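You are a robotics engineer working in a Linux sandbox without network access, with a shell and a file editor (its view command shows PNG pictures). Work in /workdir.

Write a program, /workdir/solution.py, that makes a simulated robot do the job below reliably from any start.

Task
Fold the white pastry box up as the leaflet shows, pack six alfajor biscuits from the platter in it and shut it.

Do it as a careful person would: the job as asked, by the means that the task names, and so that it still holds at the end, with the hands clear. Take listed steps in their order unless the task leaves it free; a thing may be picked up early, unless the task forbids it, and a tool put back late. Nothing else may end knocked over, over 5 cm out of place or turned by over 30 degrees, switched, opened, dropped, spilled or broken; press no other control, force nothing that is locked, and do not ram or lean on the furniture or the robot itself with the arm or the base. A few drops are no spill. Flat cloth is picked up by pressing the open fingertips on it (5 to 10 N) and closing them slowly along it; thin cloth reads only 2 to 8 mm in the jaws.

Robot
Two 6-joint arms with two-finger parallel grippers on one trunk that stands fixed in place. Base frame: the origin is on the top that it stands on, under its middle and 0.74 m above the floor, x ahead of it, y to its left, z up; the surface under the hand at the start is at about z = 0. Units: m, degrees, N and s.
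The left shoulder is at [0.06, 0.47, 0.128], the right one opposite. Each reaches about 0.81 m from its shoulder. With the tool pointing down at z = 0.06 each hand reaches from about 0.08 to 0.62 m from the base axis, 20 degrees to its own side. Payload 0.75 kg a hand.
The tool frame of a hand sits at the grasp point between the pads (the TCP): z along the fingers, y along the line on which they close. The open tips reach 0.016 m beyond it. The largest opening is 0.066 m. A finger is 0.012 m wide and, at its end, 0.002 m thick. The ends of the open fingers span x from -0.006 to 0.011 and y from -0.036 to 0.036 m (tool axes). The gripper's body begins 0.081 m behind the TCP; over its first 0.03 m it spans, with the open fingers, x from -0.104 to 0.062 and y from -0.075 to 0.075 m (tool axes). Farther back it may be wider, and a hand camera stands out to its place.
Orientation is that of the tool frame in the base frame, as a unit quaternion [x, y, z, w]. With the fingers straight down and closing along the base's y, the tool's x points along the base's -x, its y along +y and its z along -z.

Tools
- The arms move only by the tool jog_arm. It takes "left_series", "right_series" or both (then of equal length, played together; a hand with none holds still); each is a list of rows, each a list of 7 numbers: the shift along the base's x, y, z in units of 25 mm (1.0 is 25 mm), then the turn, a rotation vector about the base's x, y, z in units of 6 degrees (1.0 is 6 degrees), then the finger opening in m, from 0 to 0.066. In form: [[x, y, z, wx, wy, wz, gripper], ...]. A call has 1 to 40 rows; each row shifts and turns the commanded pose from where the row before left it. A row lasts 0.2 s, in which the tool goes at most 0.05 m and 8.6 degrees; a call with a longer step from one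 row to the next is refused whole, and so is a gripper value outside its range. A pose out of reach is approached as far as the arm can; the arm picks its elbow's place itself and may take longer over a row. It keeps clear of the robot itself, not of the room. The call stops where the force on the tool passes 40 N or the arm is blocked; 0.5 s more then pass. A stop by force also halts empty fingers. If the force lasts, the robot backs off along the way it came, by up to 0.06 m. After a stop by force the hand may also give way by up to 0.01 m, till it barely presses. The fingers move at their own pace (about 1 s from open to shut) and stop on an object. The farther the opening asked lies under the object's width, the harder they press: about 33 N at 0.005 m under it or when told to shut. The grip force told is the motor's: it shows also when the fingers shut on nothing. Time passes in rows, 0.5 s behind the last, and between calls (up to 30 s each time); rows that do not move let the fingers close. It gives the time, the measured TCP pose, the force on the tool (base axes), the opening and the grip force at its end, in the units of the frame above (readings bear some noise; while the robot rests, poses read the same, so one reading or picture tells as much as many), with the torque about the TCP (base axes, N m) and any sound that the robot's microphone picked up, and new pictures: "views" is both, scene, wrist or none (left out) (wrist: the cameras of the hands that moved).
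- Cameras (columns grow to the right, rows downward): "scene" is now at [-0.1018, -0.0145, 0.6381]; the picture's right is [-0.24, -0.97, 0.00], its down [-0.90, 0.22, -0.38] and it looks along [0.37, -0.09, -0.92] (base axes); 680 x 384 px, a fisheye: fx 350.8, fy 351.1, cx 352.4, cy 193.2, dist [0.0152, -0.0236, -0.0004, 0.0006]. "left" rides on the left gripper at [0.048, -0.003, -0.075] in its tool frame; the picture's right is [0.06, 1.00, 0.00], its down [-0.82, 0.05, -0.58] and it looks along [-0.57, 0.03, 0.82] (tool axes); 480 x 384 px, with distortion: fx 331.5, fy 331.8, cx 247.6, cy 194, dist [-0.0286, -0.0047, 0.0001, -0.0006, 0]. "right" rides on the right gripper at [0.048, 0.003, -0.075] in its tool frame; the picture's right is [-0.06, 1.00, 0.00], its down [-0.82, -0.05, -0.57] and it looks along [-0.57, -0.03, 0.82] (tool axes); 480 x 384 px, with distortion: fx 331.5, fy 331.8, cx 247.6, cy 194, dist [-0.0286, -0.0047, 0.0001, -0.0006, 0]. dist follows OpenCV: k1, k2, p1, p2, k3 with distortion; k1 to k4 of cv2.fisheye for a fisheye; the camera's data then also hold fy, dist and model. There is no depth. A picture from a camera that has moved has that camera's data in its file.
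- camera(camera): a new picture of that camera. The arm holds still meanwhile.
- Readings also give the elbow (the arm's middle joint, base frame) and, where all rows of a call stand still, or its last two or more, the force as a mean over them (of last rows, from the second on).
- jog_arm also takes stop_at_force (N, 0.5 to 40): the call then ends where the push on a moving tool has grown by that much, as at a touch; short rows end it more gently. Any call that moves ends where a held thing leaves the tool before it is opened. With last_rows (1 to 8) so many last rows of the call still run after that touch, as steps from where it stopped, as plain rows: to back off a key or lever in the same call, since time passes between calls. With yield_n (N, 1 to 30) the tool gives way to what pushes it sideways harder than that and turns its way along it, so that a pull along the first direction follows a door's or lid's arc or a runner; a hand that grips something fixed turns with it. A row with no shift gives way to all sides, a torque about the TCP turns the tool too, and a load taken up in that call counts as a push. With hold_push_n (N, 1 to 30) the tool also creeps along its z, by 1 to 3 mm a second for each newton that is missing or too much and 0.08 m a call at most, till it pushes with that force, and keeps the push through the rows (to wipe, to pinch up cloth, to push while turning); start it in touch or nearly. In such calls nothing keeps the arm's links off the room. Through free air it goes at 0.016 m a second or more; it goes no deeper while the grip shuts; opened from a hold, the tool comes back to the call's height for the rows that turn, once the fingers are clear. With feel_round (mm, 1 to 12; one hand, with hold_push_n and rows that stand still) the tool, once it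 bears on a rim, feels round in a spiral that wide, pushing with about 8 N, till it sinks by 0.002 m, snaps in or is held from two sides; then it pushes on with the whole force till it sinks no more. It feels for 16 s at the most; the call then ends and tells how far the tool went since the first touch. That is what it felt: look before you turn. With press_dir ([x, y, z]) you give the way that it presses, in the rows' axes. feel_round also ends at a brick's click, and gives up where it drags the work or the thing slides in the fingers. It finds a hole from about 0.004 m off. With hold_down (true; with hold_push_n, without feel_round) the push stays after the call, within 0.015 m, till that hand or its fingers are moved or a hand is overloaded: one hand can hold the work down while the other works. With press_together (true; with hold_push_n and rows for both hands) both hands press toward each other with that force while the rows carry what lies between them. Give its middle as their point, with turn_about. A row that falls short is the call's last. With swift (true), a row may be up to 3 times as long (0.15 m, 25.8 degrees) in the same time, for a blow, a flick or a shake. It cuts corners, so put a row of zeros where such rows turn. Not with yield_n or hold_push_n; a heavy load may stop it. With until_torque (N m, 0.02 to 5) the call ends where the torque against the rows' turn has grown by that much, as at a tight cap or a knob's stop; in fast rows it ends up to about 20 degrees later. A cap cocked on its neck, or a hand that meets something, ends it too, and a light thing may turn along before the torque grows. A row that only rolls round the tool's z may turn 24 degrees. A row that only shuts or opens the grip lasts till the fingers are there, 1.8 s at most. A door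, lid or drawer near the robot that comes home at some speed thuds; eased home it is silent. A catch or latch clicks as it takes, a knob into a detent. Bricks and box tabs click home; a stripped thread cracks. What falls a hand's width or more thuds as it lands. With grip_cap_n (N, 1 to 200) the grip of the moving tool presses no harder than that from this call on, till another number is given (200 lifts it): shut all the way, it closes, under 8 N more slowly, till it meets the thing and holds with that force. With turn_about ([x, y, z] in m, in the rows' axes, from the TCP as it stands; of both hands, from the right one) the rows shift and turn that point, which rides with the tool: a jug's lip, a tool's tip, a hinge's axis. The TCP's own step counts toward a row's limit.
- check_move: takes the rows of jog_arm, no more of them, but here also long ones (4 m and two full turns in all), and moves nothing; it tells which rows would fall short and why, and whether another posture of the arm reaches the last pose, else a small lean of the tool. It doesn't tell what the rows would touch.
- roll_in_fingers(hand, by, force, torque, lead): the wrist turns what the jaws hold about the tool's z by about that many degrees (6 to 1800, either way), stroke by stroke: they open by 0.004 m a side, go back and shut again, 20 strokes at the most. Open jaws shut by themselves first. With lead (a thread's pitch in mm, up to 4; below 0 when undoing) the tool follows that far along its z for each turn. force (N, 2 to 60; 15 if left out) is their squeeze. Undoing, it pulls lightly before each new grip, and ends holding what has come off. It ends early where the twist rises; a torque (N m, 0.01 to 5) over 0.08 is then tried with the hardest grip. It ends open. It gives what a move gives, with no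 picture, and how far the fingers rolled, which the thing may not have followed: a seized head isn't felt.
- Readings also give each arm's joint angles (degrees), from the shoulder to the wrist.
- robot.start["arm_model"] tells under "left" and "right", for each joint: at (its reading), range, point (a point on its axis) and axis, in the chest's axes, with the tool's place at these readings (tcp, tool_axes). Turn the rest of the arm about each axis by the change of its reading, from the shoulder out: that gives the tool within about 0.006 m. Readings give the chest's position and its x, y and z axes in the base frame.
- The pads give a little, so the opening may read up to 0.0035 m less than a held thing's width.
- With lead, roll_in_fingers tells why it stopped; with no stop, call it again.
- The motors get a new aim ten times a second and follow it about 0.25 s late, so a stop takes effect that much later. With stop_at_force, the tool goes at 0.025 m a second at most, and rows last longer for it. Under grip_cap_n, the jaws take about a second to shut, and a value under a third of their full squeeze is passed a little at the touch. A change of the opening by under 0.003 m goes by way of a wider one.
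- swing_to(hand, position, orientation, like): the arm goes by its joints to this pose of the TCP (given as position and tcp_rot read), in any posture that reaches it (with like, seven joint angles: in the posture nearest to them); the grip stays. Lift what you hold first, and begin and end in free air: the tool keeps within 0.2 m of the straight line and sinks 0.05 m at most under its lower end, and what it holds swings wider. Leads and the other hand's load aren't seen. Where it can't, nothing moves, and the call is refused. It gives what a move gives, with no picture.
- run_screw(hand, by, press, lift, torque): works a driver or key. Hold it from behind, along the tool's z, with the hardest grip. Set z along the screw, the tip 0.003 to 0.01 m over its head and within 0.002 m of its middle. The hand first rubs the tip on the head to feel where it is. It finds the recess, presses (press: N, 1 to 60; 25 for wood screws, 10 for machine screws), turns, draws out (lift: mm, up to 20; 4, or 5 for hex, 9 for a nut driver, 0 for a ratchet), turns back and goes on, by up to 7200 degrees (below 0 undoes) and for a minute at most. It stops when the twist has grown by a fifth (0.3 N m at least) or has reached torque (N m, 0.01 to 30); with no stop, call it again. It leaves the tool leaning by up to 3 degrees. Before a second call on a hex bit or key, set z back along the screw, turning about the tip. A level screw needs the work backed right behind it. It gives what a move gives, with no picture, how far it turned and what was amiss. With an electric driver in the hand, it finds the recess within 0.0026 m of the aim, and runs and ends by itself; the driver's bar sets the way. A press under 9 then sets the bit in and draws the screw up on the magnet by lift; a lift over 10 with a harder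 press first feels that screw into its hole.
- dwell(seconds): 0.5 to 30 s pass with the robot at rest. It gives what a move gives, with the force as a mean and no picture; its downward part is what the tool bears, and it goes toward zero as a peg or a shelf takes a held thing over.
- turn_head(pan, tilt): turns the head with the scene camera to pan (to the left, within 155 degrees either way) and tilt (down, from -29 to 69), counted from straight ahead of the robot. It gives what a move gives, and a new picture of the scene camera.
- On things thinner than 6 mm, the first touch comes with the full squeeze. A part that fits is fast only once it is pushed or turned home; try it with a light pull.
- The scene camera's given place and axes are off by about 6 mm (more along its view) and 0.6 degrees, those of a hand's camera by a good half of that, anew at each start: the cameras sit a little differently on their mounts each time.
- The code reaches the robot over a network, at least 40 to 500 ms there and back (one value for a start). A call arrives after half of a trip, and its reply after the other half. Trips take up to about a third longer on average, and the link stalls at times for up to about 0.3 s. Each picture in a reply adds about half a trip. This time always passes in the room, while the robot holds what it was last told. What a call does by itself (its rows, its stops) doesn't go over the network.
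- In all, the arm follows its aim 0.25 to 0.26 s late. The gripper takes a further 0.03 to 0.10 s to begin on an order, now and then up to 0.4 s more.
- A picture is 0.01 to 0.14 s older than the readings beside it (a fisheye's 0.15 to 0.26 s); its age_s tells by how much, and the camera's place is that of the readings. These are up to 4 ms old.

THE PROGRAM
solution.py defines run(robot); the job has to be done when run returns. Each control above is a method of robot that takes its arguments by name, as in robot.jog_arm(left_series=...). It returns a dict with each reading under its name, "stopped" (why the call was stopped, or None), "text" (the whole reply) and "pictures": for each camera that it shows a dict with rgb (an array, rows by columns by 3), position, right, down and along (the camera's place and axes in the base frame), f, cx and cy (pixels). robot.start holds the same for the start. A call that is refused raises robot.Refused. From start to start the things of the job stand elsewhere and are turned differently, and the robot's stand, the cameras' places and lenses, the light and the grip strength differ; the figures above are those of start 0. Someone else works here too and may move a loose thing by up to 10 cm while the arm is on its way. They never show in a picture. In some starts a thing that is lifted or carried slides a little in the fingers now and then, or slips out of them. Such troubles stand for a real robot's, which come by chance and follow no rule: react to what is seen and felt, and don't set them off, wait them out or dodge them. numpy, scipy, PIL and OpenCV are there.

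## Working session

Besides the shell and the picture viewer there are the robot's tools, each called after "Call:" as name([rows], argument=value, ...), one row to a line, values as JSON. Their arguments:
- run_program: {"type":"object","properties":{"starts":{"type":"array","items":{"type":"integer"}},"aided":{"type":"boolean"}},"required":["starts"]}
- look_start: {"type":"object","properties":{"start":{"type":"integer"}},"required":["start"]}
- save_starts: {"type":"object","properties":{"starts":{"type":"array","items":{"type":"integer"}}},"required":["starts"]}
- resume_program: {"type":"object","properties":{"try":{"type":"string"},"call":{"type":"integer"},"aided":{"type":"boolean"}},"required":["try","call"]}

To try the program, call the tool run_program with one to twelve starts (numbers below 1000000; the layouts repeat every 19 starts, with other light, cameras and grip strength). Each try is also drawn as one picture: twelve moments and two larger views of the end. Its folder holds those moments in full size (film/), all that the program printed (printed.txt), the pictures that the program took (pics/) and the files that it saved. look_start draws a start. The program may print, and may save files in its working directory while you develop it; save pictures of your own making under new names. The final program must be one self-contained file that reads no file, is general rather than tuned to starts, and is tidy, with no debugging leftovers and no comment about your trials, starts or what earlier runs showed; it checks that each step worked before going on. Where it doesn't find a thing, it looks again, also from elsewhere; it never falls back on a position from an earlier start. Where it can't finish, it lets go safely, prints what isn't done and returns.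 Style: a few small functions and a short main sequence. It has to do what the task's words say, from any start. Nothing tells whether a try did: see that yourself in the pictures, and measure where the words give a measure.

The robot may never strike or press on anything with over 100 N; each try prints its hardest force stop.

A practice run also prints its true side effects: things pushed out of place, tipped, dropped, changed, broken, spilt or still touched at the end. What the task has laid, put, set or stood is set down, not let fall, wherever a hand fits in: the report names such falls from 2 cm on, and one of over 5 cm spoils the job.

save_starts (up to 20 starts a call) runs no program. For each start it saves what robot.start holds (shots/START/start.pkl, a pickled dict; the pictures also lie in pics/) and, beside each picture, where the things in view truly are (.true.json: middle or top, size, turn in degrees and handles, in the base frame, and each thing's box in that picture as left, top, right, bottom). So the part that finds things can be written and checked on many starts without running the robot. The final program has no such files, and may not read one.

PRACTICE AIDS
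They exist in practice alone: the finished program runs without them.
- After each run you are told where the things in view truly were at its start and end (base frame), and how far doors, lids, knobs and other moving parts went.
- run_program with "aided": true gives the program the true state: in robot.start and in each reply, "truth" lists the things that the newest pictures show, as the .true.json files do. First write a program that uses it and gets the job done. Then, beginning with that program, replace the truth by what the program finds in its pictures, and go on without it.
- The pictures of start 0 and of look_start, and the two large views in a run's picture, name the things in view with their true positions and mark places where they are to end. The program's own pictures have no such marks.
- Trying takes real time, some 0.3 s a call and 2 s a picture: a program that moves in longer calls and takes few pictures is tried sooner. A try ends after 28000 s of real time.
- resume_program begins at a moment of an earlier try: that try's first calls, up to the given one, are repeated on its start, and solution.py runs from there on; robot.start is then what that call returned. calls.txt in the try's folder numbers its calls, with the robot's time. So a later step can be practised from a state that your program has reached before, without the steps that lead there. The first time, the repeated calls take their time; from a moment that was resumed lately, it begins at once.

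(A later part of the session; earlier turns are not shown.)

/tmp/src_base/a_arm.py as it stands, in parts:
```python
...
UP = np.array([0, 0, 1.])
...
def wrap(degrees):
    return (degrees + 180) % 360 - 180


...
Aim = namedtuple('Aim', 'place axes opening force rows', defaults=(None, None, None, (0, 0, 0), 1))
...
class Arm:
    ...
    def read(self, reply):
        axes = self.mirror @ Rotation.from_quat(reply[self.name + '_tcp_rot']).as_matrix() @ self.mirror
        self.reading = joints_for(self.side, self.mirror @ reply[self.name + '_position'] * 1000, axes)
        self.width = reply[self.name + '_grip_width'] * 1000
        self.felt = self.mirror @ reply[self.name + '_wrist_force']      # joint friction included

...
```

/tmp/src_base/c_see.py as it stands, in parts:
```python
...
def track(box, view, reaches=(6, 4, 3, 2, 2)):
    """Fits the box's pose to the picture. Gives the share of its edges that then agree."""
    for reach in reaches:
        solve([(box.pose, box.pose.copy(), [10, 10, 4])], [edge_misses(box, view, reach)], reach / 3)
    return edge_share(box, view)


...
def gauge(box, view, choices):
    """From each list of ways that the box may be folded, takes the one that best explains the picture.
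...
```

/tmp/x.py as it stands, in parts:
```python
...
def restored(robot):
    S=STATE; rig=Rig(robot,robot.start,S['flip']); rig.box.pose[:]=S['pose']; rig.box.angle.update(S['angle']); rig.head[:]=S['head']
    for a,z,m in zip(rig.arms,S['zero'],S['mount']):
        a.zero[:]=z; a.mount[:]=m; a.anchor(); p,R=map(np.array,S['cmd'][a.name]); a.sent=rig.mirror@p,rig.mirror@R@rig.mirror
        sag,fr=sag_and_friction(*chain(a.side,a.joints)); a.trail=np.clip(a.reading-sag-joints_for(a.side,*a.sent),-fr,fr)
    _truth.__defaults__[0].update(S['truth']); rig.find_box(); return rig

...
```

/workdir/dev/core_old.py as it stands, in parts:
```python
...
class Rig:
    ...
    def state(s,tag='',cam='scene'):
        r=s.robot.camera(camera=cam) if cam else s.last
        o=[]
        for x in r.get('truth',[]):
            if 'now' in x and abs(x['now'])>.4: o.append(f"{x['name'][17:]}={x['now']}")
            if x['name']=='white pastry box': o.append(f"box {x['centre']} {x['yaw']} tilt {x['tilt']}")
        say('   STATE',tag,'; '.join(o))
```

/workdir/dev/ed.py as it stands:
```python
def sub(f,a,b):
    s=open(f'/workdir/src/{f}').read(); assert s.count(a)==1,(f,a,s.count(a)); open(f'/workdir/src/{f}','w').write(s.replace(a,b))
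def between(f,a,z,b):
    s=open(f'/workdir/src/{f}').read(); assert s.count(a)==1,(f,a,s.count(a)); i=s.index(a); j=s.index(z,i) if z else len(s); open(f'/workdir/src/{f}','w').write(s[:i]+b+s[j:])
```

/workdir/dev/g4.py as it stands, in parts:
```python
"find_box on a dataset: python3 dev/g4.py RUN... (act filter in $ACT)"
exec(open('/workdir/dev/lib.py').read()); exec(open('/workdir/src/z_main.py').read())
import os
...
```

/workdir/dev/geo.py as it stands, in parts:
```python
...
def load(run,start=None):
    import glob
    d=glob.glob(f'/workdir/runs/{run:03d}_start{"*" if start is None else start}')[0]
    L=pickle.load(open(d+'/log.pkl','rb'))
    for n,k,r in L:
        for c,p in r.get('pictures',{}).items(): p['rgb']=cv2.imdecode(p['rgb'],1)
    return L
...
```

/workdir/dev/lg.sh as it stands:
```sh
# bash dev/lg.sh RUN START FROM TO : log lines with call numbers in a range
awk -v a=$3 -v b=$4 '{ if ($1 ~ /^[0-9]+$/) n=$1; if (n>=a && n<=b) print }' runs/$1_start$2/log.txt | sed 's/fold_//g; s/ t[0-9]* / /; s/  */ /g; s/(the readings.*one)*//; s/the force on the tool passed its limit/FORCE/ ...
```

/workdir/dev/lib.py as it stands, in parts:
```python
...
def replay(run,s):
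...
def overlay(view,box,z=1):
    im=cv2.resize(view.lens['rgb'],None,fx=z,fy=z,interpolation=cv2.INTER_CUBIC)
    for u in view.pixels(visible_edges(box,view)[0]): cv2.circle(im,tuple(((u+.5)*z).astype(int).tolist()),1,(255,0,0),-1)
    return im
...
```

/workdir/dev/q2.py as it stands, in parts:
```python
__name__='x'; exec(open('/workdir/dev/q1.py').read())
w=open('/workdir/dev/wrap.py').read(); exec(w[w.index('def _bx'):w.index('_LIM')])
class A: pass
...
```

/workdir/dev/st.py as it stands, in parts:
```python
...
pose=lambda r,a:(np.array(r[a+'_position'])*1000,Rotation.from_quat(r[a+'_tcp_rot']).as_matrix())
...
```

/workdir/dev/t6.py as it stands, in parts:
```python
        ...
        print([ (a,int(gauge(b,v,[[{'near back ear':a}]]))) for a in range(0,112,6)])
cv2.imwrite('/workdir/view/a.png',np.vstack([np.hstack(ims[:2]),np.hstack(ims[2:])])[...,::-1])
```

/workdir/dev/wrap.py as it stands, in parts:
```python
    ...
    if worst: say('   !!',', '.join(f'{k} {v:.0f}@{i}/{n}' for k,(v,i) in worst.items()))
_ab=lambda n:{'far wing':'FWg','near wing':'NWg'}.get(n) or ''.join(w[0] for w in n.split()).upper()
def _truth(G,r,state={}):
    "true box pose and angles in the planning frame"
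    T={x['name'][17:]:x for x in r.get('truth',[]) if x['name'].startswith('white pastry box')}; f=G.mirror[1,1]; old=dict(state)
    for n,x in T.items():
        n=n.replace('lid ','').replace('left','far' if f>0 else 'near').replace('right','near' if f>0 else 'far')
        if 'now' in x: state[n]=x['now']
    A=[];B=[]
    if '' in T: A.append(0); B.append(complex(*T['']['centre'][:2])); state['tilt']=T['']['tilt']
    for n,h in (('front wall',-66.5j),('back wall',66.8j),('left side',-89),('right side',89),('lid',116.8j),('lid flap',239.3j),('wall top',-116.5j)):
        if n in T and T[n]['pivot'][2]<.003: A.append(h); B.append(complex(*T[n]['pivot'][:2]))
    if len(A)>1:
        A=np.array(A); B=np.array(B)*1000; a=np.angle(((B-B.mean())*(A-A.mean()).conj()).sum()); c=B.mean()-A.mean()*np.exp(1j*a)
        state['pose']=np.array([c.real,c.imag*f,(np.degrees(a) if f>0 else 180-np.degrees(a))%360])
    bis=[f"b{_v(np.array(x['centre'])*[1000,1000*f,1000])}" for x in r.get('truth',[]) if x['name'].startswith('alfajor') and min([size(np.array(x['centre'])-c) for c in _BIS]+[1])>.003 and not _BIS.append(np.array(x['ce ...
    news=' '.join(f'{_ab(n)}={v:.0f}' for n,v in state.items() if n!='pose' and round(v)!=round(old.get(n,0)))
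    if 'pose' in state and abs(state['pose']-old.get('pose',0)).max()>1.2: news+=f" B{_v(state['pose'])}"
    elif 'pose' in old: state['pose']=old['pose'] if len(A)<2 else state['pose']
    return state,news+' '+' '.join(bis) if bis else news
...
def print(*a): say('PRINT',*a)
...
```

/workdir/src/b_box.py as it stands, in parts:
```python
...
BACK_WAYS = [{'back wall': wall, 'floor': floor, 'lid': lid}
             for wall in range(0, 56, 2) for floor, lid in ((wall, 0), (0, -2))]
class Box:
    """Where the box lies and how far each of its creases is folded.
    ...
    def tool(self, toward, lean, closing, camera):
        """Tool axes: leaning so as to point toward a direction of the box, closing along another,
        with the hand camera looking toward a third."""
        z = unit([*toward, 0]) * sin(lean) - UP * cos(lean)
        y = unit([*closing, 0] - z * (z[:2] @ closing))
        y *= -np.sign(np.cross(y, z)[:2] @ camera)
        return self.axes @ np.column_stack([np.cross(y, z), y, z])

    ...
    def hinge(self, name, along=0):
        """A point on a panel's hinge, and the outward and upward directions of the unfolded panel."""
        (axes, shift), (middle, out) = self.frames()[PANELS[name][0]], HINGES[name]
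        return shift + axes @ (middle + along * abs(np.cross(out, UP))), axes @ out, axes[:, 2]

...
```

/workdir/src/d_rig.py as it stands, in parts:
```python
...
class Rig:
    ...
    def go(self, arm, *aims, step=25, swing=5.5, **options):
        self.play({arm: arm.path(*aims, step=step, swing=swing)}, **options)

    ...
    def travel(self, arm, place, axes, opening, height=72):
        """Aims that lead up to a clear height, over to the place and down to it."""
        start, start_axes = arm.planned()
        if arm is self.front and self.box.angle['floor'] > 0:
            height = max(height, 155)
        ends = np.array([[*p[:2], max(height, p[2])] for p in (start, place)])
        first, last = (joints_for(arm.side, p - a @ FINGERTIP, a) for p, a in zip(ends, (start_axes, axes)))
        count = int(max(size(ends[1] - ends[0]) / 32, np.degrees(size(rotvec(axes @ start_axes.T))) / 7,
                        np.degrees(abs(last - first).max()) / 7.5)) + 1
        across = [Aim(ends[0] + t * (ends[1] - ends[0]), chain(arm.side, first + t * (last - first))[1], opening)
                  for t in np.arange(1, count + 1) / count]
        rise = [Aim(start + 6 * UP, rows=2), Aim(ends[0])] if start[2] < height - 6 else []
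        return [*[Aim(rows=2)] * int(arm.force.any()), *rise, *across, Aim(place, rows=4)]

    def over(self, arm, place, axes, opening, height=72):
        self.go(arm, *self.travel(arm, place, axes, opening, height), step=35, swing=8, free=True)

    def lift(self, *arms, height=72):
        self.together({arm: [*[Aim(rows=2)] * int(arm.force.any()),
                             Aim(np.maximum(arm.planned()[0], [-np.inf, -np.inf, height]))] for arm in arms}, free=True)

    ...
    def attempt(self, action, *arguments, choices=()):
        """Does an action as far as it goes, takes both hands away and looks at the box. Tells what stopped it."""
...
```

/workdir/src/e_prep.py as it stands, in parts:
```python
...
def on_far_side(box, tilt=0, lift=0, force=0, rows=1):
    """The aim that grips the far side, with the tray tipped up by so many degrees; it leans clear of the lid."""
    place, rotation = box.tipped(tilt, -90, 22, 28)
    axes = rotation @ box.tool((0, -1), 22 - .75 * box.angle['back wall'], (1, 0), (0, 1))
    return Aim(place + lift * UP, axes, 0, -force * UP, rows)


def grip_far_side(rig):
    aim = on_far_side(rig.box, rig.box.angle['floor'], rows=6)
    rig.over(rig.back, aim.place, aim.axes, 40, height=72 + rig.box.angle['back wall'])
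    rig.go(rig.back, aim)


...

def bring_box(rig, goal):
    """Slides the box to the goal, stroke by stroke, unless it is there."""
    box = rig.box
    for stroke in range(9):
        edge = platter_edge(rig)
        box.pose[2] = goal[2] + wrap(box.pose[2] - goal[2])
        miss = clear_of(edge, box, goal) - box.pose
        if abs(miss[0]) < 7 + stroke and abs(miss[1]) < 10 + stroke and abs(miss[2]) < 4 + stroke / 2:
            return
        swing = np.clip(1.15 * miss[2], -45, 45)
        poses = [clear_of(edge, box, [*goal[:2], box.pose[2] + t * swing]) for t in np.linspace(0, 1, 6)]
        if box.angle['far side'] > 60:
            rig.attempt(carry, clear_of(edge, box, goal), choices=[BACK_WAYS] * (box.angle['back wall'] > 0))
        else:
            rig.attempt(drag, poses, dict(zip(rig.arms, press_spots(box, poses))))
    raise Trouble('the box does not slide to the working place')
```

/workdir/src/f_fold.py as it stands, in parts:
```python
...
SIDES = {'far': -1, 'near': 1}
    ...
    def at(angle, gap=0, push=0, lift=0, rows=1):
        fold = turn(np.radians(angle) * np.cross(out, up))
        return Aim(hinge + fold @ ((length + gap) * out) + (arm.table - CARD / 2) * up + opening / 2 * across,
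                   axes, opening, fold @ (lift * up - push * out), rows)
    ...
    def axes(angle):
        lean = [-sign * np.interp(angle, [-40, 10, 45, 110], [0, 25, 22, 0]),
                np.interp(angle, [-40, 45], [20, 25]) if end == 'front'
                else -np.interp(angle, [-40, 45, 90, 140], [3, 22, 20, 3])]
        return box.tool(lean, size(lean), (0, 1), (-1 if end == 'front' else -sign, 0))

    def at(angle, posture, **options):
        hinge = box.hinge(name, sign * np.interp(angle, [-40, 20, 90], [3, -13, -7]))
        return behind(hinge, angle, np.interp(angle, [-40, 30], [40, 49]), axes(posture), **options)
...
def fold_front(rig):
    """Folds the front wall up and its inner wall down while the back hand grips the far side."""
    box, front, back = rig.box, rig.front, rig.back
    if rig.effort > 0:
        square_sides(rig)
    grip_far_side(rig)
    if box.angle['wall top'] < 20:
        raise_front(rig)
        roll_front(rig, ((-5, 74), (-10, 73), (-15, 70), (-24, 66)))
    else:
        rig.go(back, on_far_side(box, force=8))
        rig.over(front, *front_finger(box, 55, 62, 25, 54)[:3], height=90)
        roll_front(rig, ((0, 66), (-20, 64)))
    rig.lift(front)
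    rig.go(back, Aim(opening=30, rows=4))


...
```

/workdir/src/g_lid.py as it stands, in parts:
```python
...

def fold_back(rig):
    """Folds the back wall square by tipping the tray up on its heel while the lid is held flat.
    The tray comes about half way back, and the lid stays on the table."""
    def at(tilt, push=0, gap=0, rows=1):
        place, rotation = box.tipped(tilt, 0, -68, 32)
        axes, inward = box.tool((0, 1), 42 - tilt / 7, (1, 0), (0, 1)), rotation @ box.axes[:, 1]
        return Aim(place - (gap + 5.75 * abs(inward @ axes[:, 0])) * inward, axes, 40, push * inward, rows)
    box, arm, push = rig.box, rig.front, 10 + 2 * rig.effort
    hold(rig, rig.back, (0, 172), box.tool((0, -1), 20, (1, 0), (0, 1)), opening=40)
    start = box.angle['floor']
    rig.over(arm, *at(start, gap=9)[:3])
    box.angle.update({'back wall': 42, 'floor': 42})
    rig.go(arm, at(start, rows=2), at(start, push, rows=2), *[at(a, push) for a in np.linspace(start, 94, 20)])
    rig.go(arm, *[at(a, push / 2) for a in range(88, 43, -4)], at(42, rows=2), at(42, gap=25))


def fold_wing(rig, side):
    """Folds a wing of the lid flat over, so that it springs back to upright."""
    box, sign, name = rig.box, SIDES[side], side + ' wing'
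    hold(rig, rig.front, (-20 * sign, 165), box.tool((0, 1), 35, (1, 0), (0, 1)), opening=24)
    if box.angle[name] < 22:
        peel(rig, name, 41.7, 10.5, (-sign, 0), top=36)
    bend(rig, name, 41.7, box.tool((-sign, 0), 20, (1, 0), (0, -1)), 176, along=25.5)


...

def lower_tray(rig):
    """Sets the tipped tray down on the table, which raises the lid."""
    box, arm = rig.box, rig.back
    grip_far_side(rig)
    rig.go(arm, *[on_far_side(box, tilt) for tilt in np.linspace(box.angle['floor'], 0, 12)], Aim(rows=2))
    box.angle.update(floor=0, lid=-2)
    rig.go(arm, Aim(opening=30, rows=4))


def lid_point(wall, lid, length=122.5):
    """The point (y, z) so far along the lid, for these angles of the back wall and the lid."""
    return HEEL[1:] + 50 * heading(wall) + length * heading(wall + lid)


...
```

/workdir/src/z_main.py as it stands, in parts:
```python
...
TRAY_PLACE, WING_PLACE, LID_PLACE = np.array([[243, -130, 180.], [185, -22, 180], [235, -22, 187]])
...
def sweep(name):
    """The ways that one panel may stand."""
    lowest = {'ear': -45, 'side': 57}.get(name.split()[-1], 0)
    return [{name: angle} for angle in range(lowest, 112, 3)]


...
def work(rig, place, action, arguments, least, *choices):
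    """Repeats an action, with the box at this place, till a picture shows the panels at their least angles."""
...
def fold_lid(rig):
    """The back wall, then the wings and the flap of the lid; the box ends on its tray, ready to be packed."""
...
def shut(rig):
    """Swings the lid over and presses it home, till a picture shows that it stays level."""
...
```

```bash
cd /workdir; cat > /tmp/t3.py <<'EOF'
exec(open('dev/ed.py').read())
sub('d_rig.py','''        if arm is self.front and self.box.angle['floor'] > 0:
            height = max(height, 155)
        ends = np.array([[*p[:2], max(height, p[2])] for p in (start, place)])
''','''        ways = UP, UP
        if arm is self.front and self.box.angle['floor'] > 0:      # over a tipped tray, in line with the fingers
            height, ways = 155, (start_axes[:, 2], axes[:, 2])
        ends = [p + way / way[2] * max(0, height - p[2]) for p, way in zip((start, place), ways)]
''')
between('e_prep.py','def grip_far_side','def bring_box','''def clear_lid(rig):
    """If the lid is up, takes the back hand high over the far side, on its way past the lid."""
    box = rig.box
    if box.angle['back wall'] > box.angle['floor']:
        rig.over(rig.back, box.at(-90, 60, 200), box.tool((0, -1), 22, (1, 0), (0, 1)), 40)


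def grip_far_side(rig):
    aim = on_far_side(rig.box, rig.box.angle['floor'], rows=6)
    clear_lid(rig)
    rig.over(rig.back, aim.place, aim.axes, 40, height=72 + rig.box.angle['floor'])
    rig.go(rig.back, aim)


def release_far_side(rig):
    rig.go(rig.back, Aim(opening=30, rows=4))
    clear_lid(rig)


def carry(rig, pose):
    """Takes the box by its upright far side and draws it to the pose."""
    box, tilt = rig.box, rig.box.angle['floor']
    grip_far_side(rig)
    start = on_far_side(box, tilt, lift=4, rows=2)
    box.pose[:] = pose
    rig.go(rig.back, start, on_far_side(box, tilt, lift=4, rows=4), on_far_side(box, tilt, lift=1, rows=2),
           step=12, swing=3)
    release_far_side(rig)


''')
sub('f_fold.py',"    rig.lift(front)\n    rig.go(back, Aim(opening=30, rows=4))\n","    rig.lift(front)\n    release_far_side(rig)\n")
between('g_lid.py','def lower_tray','def lid_point','''def lower_tray(rig):
    """Sets the tipped tray down on the table, which raises the lid."""
    box = rig.box
    grip_far_side(rig)
    rig.go(rig.back, *[on_far_side(box, tilt) for tilt in np.linspace(box.angle['floor'], 0, 12)], Aim(rows=2))
    box.angle.update(floor=0, lid=-2)
    release_far_side(rig)


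''')
EOF
python3 /tmp/t3.py; export OMP_NUM_THREADS=1; bash dev/mk2.sh; python3 dev/fake2.py 0 1019 1010| cut -c1-260 | grep -v 'survey\|ear n\|front:'
cat > dev/x2.py <<'EOF'

def run(robot):
    rig=restored(robot); fold_lid(rig); print('done')
EOF
python3 dev/st.py 61 28 200; cat dev/state.py dev/x2.py > /tmp/x.py; bash dev/mk2.sh /tmp/x.py; sed -n 198,204p runs/061_start28/calls.txt | cut -c1-100
```

```text
== start 0 time 818 calls 367
PRINT The box is folded, packed with six biscuits and shut.
   wing far: F front wall 9@231, F wall top 6@231, F inner wall 6@231, F near front ear 10@231, F near side 9@232, hands 10@254
   wing near: F front wall 9@259, F wall top 6@259, F inner wall 6@259, F far front ear 10@259, F far side 9@260, hands 6@285
   flap: F front wall 2@294, F wall top 0@294, F inner wall 0@294, F far front ear 0@294, F near front ear 0@294
   lower_tray: K front wall 0@324, K wall top 0@324, K inner wall 0@324, K far side 0@324, K far front ear 0@324
== start 1019 time 801 calls 361
PRINT The box is folded, packed with six biscuits and shut.
   wing far: F front wall 9@225, F wall top 6@225, F inner wall 6@225, F near front ear 10@225, F near side 9@226, hands 10@248
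   wing near: F front wall 9@253, F wall top 6@253, F inner wall 6@253, F far front ear 10@253, F far side 9@254, hands 6@279
   flap: F front wall 2@288, F wall top 0@288, F inner wall 0@288, F far front ear 0@288, F near front ear 0@288
   lower_tray: K front wall 0@318, K wall top 0@318, K inner wall 0@318, K far side 0@318, K far front ear 0@318
== start 1010 time 816 calls 367
PRINT The box is folded, packed with six biscuits and shut.
   wing far: F front wall 9@231, F wall top 6@231, F inner wall 6@231, F near front ear 10@231, F near side 9@232, hands 10@254
   wing near: F front wall 9@259, F wall top 6@259, F inner wall 6@259, F far front ear 10@259, F far side 9@260, hands 6@285
   flap: F front wall 2@294, F wall top 0@294, F inner wall 0@294, F far front ear 0@294, F near front ear 0@294
   lower_tray: K front wall 0@324, K wall top 0@324, K inner wall 0@324, K far side 0@324, K far front ear 0@324
jog_arm {'front wall': 90, 'wall top': 80, 'inner wall': 99, 'far side': 89, 'far front ear': 90, 'far back ear': 84, 'near side': 89, 'near front ear': 90, 'near back ear': 88} [array([-1. , -1.5,  3.4]), array([-0.3, -2.3,  1.1])]
198 521.4 s jog_arm
199 522.5 s jog_arm
200 529.7 s jog_arm
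201 529.9 s camera
202 535.4 s jog_arm
203 536.9 s jog_arm
204 537.8 s jog_arm
```

```bash
cd /workdir; cat > /tmp/t4.py <<'EOF'
exec(open('dev/ed.py').read())
sub('d_rig.py','''      # over a tipped tray, in line with the fingers
            height, ways = 155, (start_axes[:, 2], axes[:, 2])
''','''      # over a tipped tray, leaning as the fingers do
            height, ways = 155, (UP - start_axes[:, 2] / 2, UP - axes[:, 2] / 2)
''')
EOF
python3 /tmp/t4.py; export OMP_NUM_THREADS=1; bash dev/mk2.sh; python3 dev/fake2.py 0 | cut -c1-260 | grep -v 'survey\|ear n\|front:'; bash dev/mk2.sh /tmp/x.py
```

```text
== start 0 time 819 calls 367
PRINT The box is folded, packed with six biscuits and shut.
   wing far: F near side 9@232, hands 10@254
   wing near: F far side 9@260, hands 4@285
   flap: F wall top 9@294, F inner wall 9@294
   lower_tray: K front wall 0@324, K wall top 0@324, K inner wall 0@324, K far side 0@324, K far front ear 0@324
```

Call:
resume_program(try="061_start28", call=200, aided=true)

```text
start 28: the program ran to its end; ended at 760 s after 86 calls; force stops 0; side effects: none; picture: runs/067_start28/film.png
truly, at the start (base frame, m): white pastry box middle [0.181, -0.048, 0.002], turned 80.0 degrees; alfajor biscuit middle [0.191, 0.271, 0.017], turned 151.0 degrees; white pastry box inside top [0.179, -0.048, 0.003], turned 80.0 degrees; alfajor biscuit middle [0.267, 0.198, 0.017], turned 1.0 degrees; alfajor biscuit middle [0.192, 0.197, 0.017], turned 101.0 degrees; alfajor biscuit middle [0.117, 0.196, 0.017], turned -159.0 degrees; alfajor biscuit middle [0.116, 0.27, 0.017], turned -109.0 degrees; alfajor biscuit middle [0.266, 0.272, 0.017], turned 51.0 degrees; platter middle [0.191, 0.234, 0.006], turned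 91.0 degrees; white pastry box left front ear middle [0.253, -0.176, 0.002], turned to -0.0 degrees (shut 90.0, open 0.0); white pastry box right front ear middle [0.292, 0.049, 0.002], turned to -0.0 degrees (shut 90.0, open 0.0); white pastry box right side middle [0.201, 0.064, 0.002], turned to -0.0 degrees (shut 90.0, open 0.0); white pastry box left side middle [0.162, -0.161, 0.002], turned to -0.0 degrees (shut 90.0, open 0.0); white pastry box right back ear middle [0.111, 0.08, 0.002], turned to 0.0 degrees (shut 90.0, open 0.0); white pastry box inner wall middle [0.327, -0.073, 0.002], turned to -0.0 degrees (shut 90.0, open 0.0)
truly, at the end (base frame, m): white pastry box middle [0.232, -0.02, 0.002], turned -173.0 degrees; alfajor biscuit middle [0.191, 0.271, 0.017], turned 151.0 degrees; white pastry box inside top [0.232, -0.021, 0.003], turned -173.0 degrees; alfajor biscuit middle [0.267, 0.198, 0.017], turned 1.0 degrees; alfajor biscuit middle [0.192, 0.197, 0.017], turned 101.0 degrees; alfajor biscuit middle [0.117, 0.196, 0.017], turned -159.0 degrees; alfajor biscuit middle [0.116, 0.27, 0.017], turned -109.0 degrees; alfajor biscuit middle [0.266, 0.272, 0.017], turned 51.0 degrees; white pastry box lid flap middle [0.257, -0.23, 0.12], turned to 48.6 degrees (shut 90.0, open 0.0); platter middle [0.191, 0.234, 0.006], turned 91.0 degrees; white pastry box lid middle [0.251, -0.177, 0.065], turned to -0.3 degrees (shut 90.0, open 0.0); white pastry box left lid wing middle [0.333, -0.159, 0.082], turned to 90.7 degrees (shut 90.0, open 0.0); white pastry box right lid wing middle [0.166, -0.179, 0.082], turned to 90.3 degrees (shut 90.0, open 0.0); white pastry box left front ear middle [0.285, 0.05, 0.027], turned to 89.6 degrees (shut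 90.0, open 0.0); white pastry box wall top middle [0.225, 0.043, 0.052], turned to 80.3 degrees (shut 90.0, open 0.0); white pastry box inner wall middle [0.225, 0.04, 0.028], turned to 98.8 degrees (shut 90.0, open 0.0)
truly, parts that move: white pastry box left front ear turns from 90 (shut) to 0 (open) degrees: -0 at the start, -55.2 to 166.5 on the way, 89.6 at the end; white pastry box right front ear turns from 90 (shut) to 0 (open) degrees: -0 at the start, -58.5 to 169.1 on the way, 89.6 at the end; white pastry box right side turns from 90 (shut) to 0 (open) degrees: -0 at the start, -0.1 to 155.8 on the way, 88.7 at the end; white pastry box left side turns from 90 (shut) to 0 (open) degrees: -0 at the start, -0.1 to 154.7 on the way, 89 at the end; white pastry box right back ear turns from 90 (shut) to 0 (open) degrees: 0 at the start, -58.4 to 172 on the way, 87.3 at the end; white pastry box inner wall turns from 90 (shut) to 0 (open) degrees: -0 at the start, -0 to 109.2 on the way, 98.8 at the end; white pastry box wall top turns from 90 (shut) to 0 (open) degrees: -0 at the start, -0.2 to 98 on the way, 80.3 at the end; white pastry box front wall turns from 90 (shut) to 0 (open) degrees: -0 at the start, -0.1 to 91.2 on the way, 89.5 at the end
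```

```bash
cd /workdir; bash dev/lg.sh 067 28 0 100 170 | grep -v 'lift\|park' | grep -v 'peel>over\|bend>over\|seen'
```

```text
2 box (186 -23 180) moved (0.7 -1.2 -0.2) err (0.7 1.1 -0.2) share 0.69
## back 0
3 back>hold>over K(185 -195 10) e(1.0 1.0 6.5) f(2 1 5) g40 | 
4 back>hold K(185 -195 3) e(-0.2 1.0 3.6) f(-1 -2 26) g40 | 
5 back>over F(186 58 32) e(1.5 1.6 0.8) f(3 0 3) g40 | 
6 back F(185 -130 137) e(-1.5 0.2 4.0) f(-4 13 10) g40 | T=95 BW=91 FBE=97 L=5 B(185 -49 180)
7 back F(186 9 132) e(0.4 -1.5 -0.0) f(2 -10 -1) g40 | T=37 BW=37 FBE=88 L=0 B(185 -28 180)
10 box (185 -23 180) moved (-1.0 0.6 0.3) err (-1.3 6.0 0.1) share 0.63 BW 38/37 F 38/0 L 0/-0
## wing far 0
11 wing>hold>over F(165 -188 10) e(0.3 2.6 -0.6) f(-2 14 2) g24 | NBE=87
12 wing>hold F(165 -188 3) e(0.7 -0.7 3.7) f(0 5 19) g24 | 
13 wing>hold F(165 -188 3) e(0.8 -0.6 3.7) f(-2 14 22) g24 | 
14 wing>hold F(165 -188 3) e(0.8 -0.6 3.6) f(1 4 27) g24 | 
16 wing>peel K(286 -212 7) e(1.1 -0.1 4.2) f(1 -1 22) g65 | 
17 wing>peel K(279 -212 11) e(-1.8 0.3 0.5) f(22 10 -0) g66 | 
18 wing>peel K(271 -212 35) e(-0.8 -0.5 -1.3) f(20 10 1) g66 | FWg=34
19 wing>peel K(279 -212 41) e(-0.4 -0.9 -1.0) f(-7 -7 0) g66 | FWg=12
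21 wing>bend K(308 -227 6) e(2.4 0.1 -0.0) f(14 7 -2) g0 | FWg=14
22 wing>bend K(273 -227 38) e(-0.8 0.3 0.2) f(12 6 1) g0 | FWg=87
23 wing>bend K(237 -227 10) e(-1.8 -0.9 0.7) f(5 1 25) g0 | FWg=172
24 wing>bend K(282 -227 33) e(-2.4 0.1 -0.1) f(-8 -6 0) g0 | FWg=91
27 box (185 -22 180) moved (0.0 0.4 -0.1) err (-0.3 5.8 -0.0) share 0.61 BW 38/37 F 38/0 L 0/-0 FWg 90/91
## wing near 0
28 wing>hold>over F(205 -187 10) e(-2.2 2.9 -0.5) f(-4 14 2) g24 | 
29 wing>hold F(205 -187 3) e(-1.1 0.2 4.0) f(-2 16 18) g24 | 
30 wing>hold F(205 -187 3) e(-1.0 0.3 3.8) f(3 -8 30) g24 | 
31 wing>hold F(205 -187 3) e(-1.1 0.2 3.9) f(-2 10 23) g24 | 
32 wing>hold F(205 -187 3) e(-1.0 0.2 3.9) f(0 0 26) g24 | 
34 wing>peel K(84 -212 7) e(0.5 -1.2 2.6) f(-3 -5 20) g66 | 
35 wing>peel K(90 -212 9) e(1.2 -2.1 -0.5) f(-14 1 -2) g66 | 
36 wing>peel K(98 -212 34) e(-0.3 -2.3 -3.0) f(-16 -1 -1) g66 | NWg=33
37 wing>peel K(90 -212 40) e(1.8 0.4 0.2) f(1 1 -8) g66 | NWg=11
39 wing>bend K(62 -227 5) e(-3.2 0.2 -1.5) f(-13 5 -1) g0 | 
40 wing>bend K(96 -227 37) e(1.3 0.5 -0.2) f(-6 8 0) g0 | NWg=89
41 wing>bend K(132 -227 8) e(0.6 -0.9 0.8) f(-4 -3 22) g0 | NWg=172
42 wing>bend K(88 -227 32) e(1.5 -0.5 -1.2) f(2 -8 -0) g0 | NWg=90 FBE=87
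45 box (185 -23 180) moved (-0.1 -0.4 0.2) err (-1.6 5.4 0.5) share 0.53 BW 38/37 F 38/0 L 0/-0 NWg 90/90
## carry 0
46 carry>grip_far_side>over K(275 -70 50) e(-1.5 -0.7 0.3) f(0 2 4) g40 | 
47 _box>carry>grip_far_side K(275 -70 50) e(-0.4 -1.0 -3.1) f(-2 -2 3) g2 | 
48 bring_box>carry K(330 -58 51) e(-1.0 -3.1 -3.2) f(-6 -6 3) g2 | B(236 -28 186)
49 x>carry>release_far_side K(330 -58 51) e(-0.4 -3.1 -4.2) f(-4 -4 1) g30 | 
52 box (233 -23 186) moved (-1.5 -0.5 -0.9) err (-2.5 4.3 0.2) share 0.56 BW 38/37 F 38/0 L 0/-0
## flap 0
53 flap>hold>over F(250 -177 10) e(-1.3 2.6 -1.6) f(-4 15 1) g0 | 
54 flap>hold F(250 -177 3) e(-3.5 -0.3 1.8) f(-1 1 15) g0 | 
55 flap>hold F(250 -177 3) e(-3.4 -0.2 1.7) f(2 -10 23) g0 | 
57 flap>peel K(262 -294 3) e(-0.0 0.0 2.3) f(-3 -5 29) g30 | 
58 flap>peel K(262 -288 5) e(1.5 0.7 1.6) f(-3 -18 -2) g32 | F=1
59 flap>peel K(261 -278 32) e(-4.0 7.1 -2.6) f(1 -1 -8) g30 | F=0
60 flap>peel K(261 -286 39) e(-0.7 0.3 -1.6) f(5 5 -5) g30 | 
62 flap>peel K(262 -294 3) e(-0.8 0.2 2.2) f(0 -3 27) g30 | 
63 flap>peel K(262 -288 5) e(-0.2 0.7 0.9) f(-6 -20 -1) g32 | 
64 flap>peel K(261 -278 32) e(-5.8 8.1 -2.8) f(1 -1 -8) g30 | 
65 flap>peel K(261 -286 39) e(-2.4 1.2 -1.8) f(6 6 -4) g30 | 
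67 flap>peel K(262 -294 3) e(-2.2 -0.2 2.1) f(-5 -7 32) g30 | 
68 flap>peel K(262 -288 5) e(-0.4 1.1 0.7) f(-9 -22 4) g32 | 
69 flap>peel K(261 -278 32) e(-0.2 -1.7 -2.8) f(4 -18 -1) g33 | F=35
70 flap>peel K(261 -286 39) e(-1.0 0.4 -1.5) f(7 7 -3) g30 | F=13
72 flap>bend K(263 -298 4) e(-0.5 -2.9 -1.8) f(-7 -15 6) g0 | F=12
73 flap>bend K(259 -264 37) e(-0.7 0.9 -0.0) f(-6 -7 2) g0 | F=91
74 flap>bend K(259 -259 37) e(-1.3 0.7 0.3) f(-6 -7 2) g0 | F=98
75 flap>bend K(262 -286 20) e(-0.9 1.2 -0.6) f(1 1 5) g0 | F=53
78 box (233 -22 186) moved (-0.1 0.3 0.1) err (-2.3 4.6 0.0) share 0.56 BW 38/37 F 38/0 L 0/-0 F 48/49
## lower_tray 0
79 _tray>grip_far_side>over K(328 -60 50) e(-0.4 -0.9 -2.1) f(2 2 4) g40 | 
80 lower_tray>grip_far_side K(328 -60 50) e(-2.4 -0.5 -3.6) f(-3 -1 1) g2 | T=36 BW=36 B(232 -29 187)
81 lower_tray K(325 -34 28) e(-0.2 -0.2 1.5) f(-6 -14 2) g2 | T=1 BW=35 B(232 -20 187)
82 er_tray>release_far_side K(325 -34 28) e(0.1 -0.2 -1.4) f(-4 -7 1) g30 | T=0
83 _far_side>clear_lid>over K(329 -72 200) e(2.0 1.9 -2.3) f(9 11 4) g39 | 
86 box (232 -19 186) moved (-1.7 3.6 -0.1) err (-0.3 1.2 -0.9) share 0.58 BW 36/35 F 0/0 L -2/-0 F 45/49
PRINT done
```

```bash
cd /workdir; python3 - <<'EOF'
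s=open('dev/wrap.py').read()
s=s.replace("if '' in T: A.append(0); B.append(complex(*T['']['centre'][:2])); state['tilt']=T['']['tilt']","if '' in T:\n        state['tilt']=state['floor']=T['']['tilt']\n        if T['']['tilt']<3: A.append(0); B.append(complex(*T['']['centre'][:2]))")
s=s.replace("'near wing':'NWg'}","'near wing':'NWg','floor':'Fl'}").replace("if n!='pose' and round","if n not in('pose','floor') and round")
open('dev/wrap.py','w').write(s)
EOF
for s in 28 38 46; do grep -A30 '## raise_back' runs/061_start$s/log.txt | grep -o 'BW[= ][0-9/]*' | tr '\n' ' '; grep -B3 -A8 '## shut_lid' runs/061_start$s/log.txt | grep -o 'BW[= ][0-9/]*' | tr '\n' ' '; echo; done
cat > /tmp/v.py <<'EOF'
exec(open('/workdir/dev/lib.py').read())
ims=[]; R=list(replay(67,28)); L=geo.load(67,28)
for k,(i,rig,v,n) in enumerate(R):
    T={x['name'][17:]:x for x in L[i][2].get('truth',[]) if x['name'].startswith('white')}
    nn=R[min(k+1,len(R)-1)][3]; b=Box(n['pose']); b.angle.update(n['angle']); v.correction[:]=n['head']
    for _ in range(2): gauge(b,v,[BACK_WAYS]); track(b,v,(4,3,2,2))
    print(i,b.pose,b.angle['floor'],{p:(np.array(T[p]['pivot'])*1000-b.hinge(q)[0]).round(1).tolist() for p,q in (('back wall','back wall'),('lid','lid'),('lid flap','flap'),('front wall','front wall')) if p in T})
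    if k in(1,3,5,6): ims.append(overlay(v,b,2)[130:560,470:1150])
cv2.imwrite('/workdir/view/a.png',np.vstack([np.hstack(ims[:2]),np.hstack(ims[2:4])])[...,::-1])
EOF
python3 /tmp/v.py
```

```text
BW=77 BW=83 BW 39/83 BW=40 BW=53 BW=68 BW=82 BW=88 BW=51 BW 54/51 BW=61 BW=72 BW 82/88 
BW=83 BW=89 BW 39/89 BW=43 BW=57 BW=73 BW=87 BW=88 BW 54/88 BW=51 BW=54 BW=64 BW=74 
BW=56 BW=74 BW=86 BW=90 BW 39/90 BW=47 BW=60 BW=75 BW=90 BW=88 BW=51 BW 50/51 BW=62 BW=74 BW=88 BW=52 BW 50/52 BW=61 BW=74 
2 [185.66 -22.95 179.6 ] 0 {'lid': [0.2, -1.3, -1.2], 'lid flap': [1.0, -1.8, -1.2]}
10 [184.67 -22.6  180.08] 38 {'lid': [1.2, -1.6, 0.5], 'lid flap': [1.0, -2.1, 0.5], 'front wall': [1.4, 0.4, -1.6]}
27 [184.67 -22.17 179.99] 38 {'lid': [0.4, -1.0, 0.5], 'lid flap': [0.4, -1.5, 0.5], 'front wall': [1.3, -0.1, -2.6]}
45 [184.56 -22.54 180.21] 38 {'lid': [1.0, -0.7, 0.5], 'lid flap': [-0.4, -1.2, 0.5], 'front wall': [1.6, 0.3, -2.6]}
52 [233.47 -22.54 186.07] 38 {'back wall': [1.5, -1.0, 0.5], 'lid': [2.2, -0.3, 0.5], 'lid flap': [1.2, -1.5, 0.5], 'front wall': [1.6, 0.5, -2.6]}
78 [233.32 -22.33 186.13] 38 {'back wall': [1.5, -1.2, 0.5], 'lid': [2.2, -0.5, 0.5], 'lid flap': [2.1, -1.7, 0.5], 'front wall': [1.8, 1.3, -2.6]}
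86 [232.06 -18.48 186.44] 0 {'back wall': [0.4, -1.1, 0.5], 'lid': [0.8, -1.0, 0.5], 'lid flap': [0.2, 1.3, 4.6]}
```

View /workdir/view/a.png

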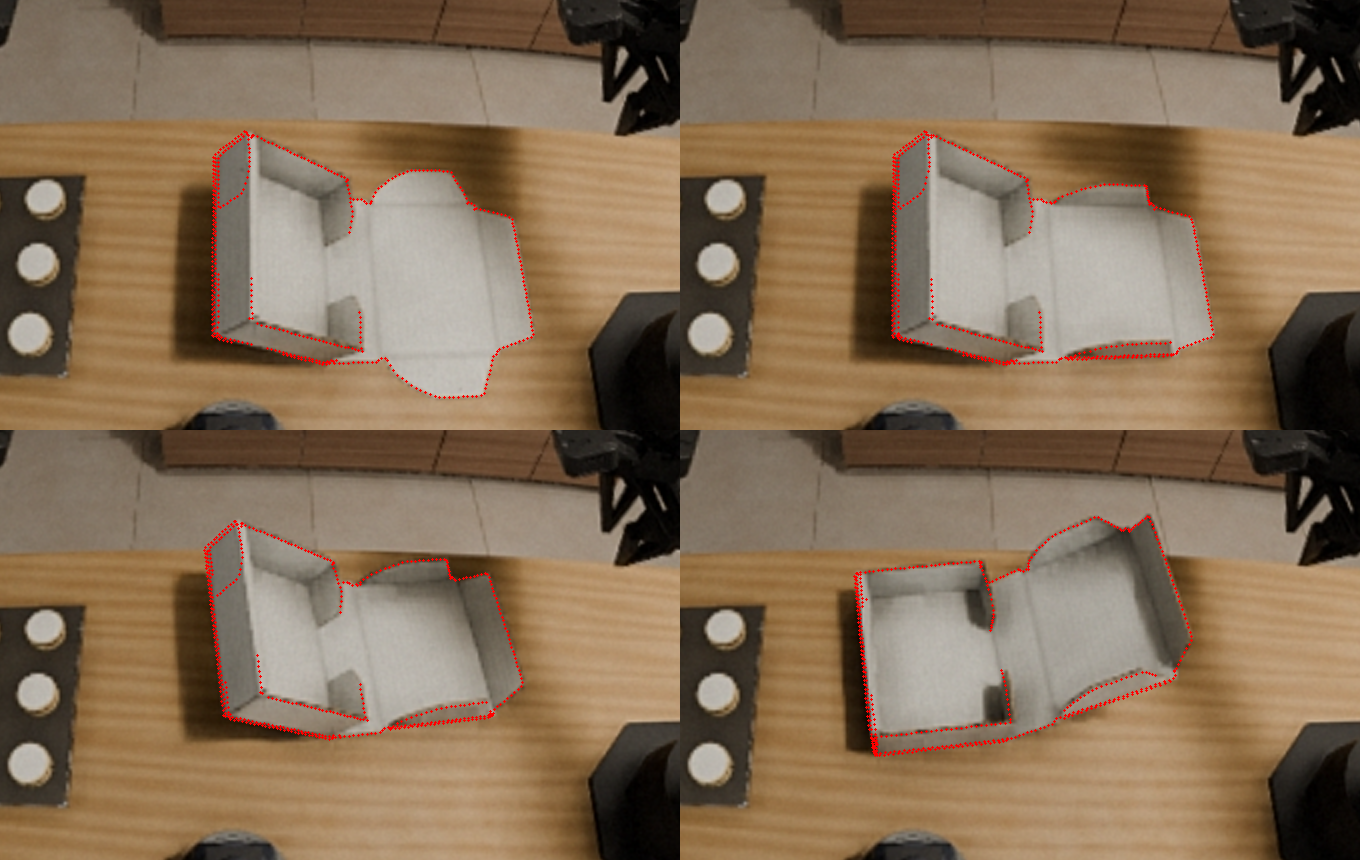

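```bash
cd /workdir; python3 - <<'EOF'
s=open('src/g_lid.py').read(); f=s[s.index('def fold_back'):s.index('def fold_wing')]
f=f.replace('def fold_back','def half_back').replace('start, 94, 20','start, 62, 14').replace('range(88, 43, -4)','range(58, 27, -4)').replace('at(42,','at(26,')
open('dev/x2.py','w').write('\n\n'+f+'''
def run(robot):
    rig=restored(robot)
    rig.attempt(half_back,choices=[BACK_WAYS])
    work(rig, WING_PLACE, fold_back, [], {'back wall': 30}, BACK_WAYS)
    rig.attempt(lower_tray, choices=[BACK_WAYS])
    for side in SIDES:
        work(rig, WING_PLACE, fold_wing, [side], {f'{side} wing': 80}, BACK_WAYS, sweep(f'{side} wing'))
    rig.attempt(lower_tray, choices=[BACK_WAYS])
    work(rig, LID_PLACE, fold_flap, [], {'flap': 30}, BACK_WAYS, sweep('flap'))
    if rig.box.angle['floor']: rig.attempt(lower_tray, choices=[BACK_WAYS, sweep('flap')])
    shut(rig); print('done')
''')
EOF
cat dev/state.py dev/x2.py > /tmp/x.py; bash dev/mk2.sh /tmp/x.py
```

```text
(no output)
```

Call:
resume_program(try="061_start28", call=200, aided=true)

```text
start 28: the program ran to its end; ended at 932 s after 146 calls; force stops 0; side effects: none; picture: runs/068_start28/film.png
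truly, at the start (base frame, m): white pastry box middle [0.181, -0.048, 0.002], turned 80.0 degrees; alfajor biscuit middle [0.191, 0.271, 0.017], turned 151.0 degrees; white pastry box inside top [0.179, -0.048, 0.003], turned 80.0 degrees; alfajor biscuit middle [0.267, 0.198, 0.017], turned 1.0 degrees; alfajor biscuit middle [0.192, 0.197, 0.017], turned 101.0 degrees; alfajor biscuit middle [0.117, 0.196, 0.017], turned -159.0 degrees; alfajor biscuit middle [0.116, 0.27, 0.017], turned -109.0 degrees; alfajor biscuit middle [0.266, 0.272, 0.017], turned 51.0 degrees; platter middle [0.191, 0.234, 0.006], turned 91.0 degrees; white pastry box left front ear middle [0.253, -0.176, 0.002], turned to -0.0 degrees (shut 90.0, open 0.0); white pastry box right front ear middle [0.292, 0.049, 0.002], turned to -0.0 degrees (shut 90.0, open 0.0); white pastry box right side middle [0.201, 0.064, 0.002], turned to -0.0 degrees (shut 90.0, open 0.0); white pastry box left side middle [0.162, -0.161, 0.002], turned to -0.0 degrees (shut 90.0, open 0.0); white pastry box right back ear middle [0.111, 0.08, 0.002], turned to 0.0 degrees (shut 90.0, open 0.0); white pastry box inner wall middle [0.327, -0.073, 0.002], turned to -0.0 degrees (shut 90.0, open 0.0)
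truly, at the end (base frame, m): white pastry box middle [0.23, -0.016, 0.002], turned -172.0 degrees; alfajor biscuit middle [0.191, 0.271, 0.017], turned 151.0 degrees; alfajor biscuit middle [0.267, 0.198, 0.017], turned 1.0 degrees; alfajor biscuit middle [0.192, 0.197, 0.017], turned 101.0 degrees; alfajor biscuit middle [0.117, 0.196, 0.017], turned -159.0 degrees; alfajor biscuit middle [0.116, 0.27, 0.017], turned -109.0 degrees; alfajor biscuit middle [0.266, 0.272, 0.017], turned 51.0 degrees; platter middle [0.191, 0.234, 0.006], turned 91.0 degrees; white pastry box wall top middle [0.221, 0.047, 0.052], turned to 80.4 degrees (shut 90.0, open 0.0); white pastry box front wall middle [0.22, 0.051, 0.027], turned to 89.5 degrees (shut 90.0, open 0.0); white pastry box inner wall middle [0.221, 0.044, 0.028], turned to 98.6 degrees (shut 90.0, open 0.0); white pastry box lid flap middle [0.222, 0.039, 0.024], turned to 84.3 degrees (shut 90.0, open 0.0); white pastry box left side middle [0.318, -0.003, 0.027], turned to 89.8 degrees (shut 90.0, open 0.0); white pastry box back wall middle [0.239, -0.083, 0.027], turned to 87.7 degrees (shut 90.0, open 0.0); white pastry box left lid wing middle [0.314, -0.009, 0.029], turned to 91.3 degrees (shut 90.0, open 0.0); white pastry box lid middle [0.231, -0.023, 0.048], turned to 95.4 degrees (shut 90.0, open 0.0)
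truly, parts that move: white pastry box left front ear turns from 90 (shut) to 0 (open) degrees: -0 at the start, -0 to -0 on the way, -0 at the end; white pastry box right front ear turns from 90 (shut) to 0 (open) degrees: -0 at the start, -0 to -0 on the way, -0 at the end; white pastry box right side turns from 90 (shut) to 0 (open) degrees: -0 at the start, -0 to 89.8 on the way, 89.8 at the end; white pastry box left side turns from 90 (shut) to 0 (open) degrees: -0 at the start, -0 to 89.8 on the way, 89.8 at the end; white pastry box right back ear turns from 90 (shut) to 0 (open) degrees: 0 at the start, 0 to 91.6 on the way, 90.2 at the end; white pastry box inner wall turns from 90 (shut) to 0 (open) degrees: -0 at the start, -0 to 98.8 on the way, 98.6 at the end; white pastry box lid flap turns from 90 (shut) to 0 (open) degrees: 0.3 at the start, 0.3 to 107.8 on the way, 84.3 at the end; white pastry box left lid wing turns from 90 (shut) to 0 (open) degrees: 0.3 at the start, 0.3 to 172 on the way, 91.3 at the end
```

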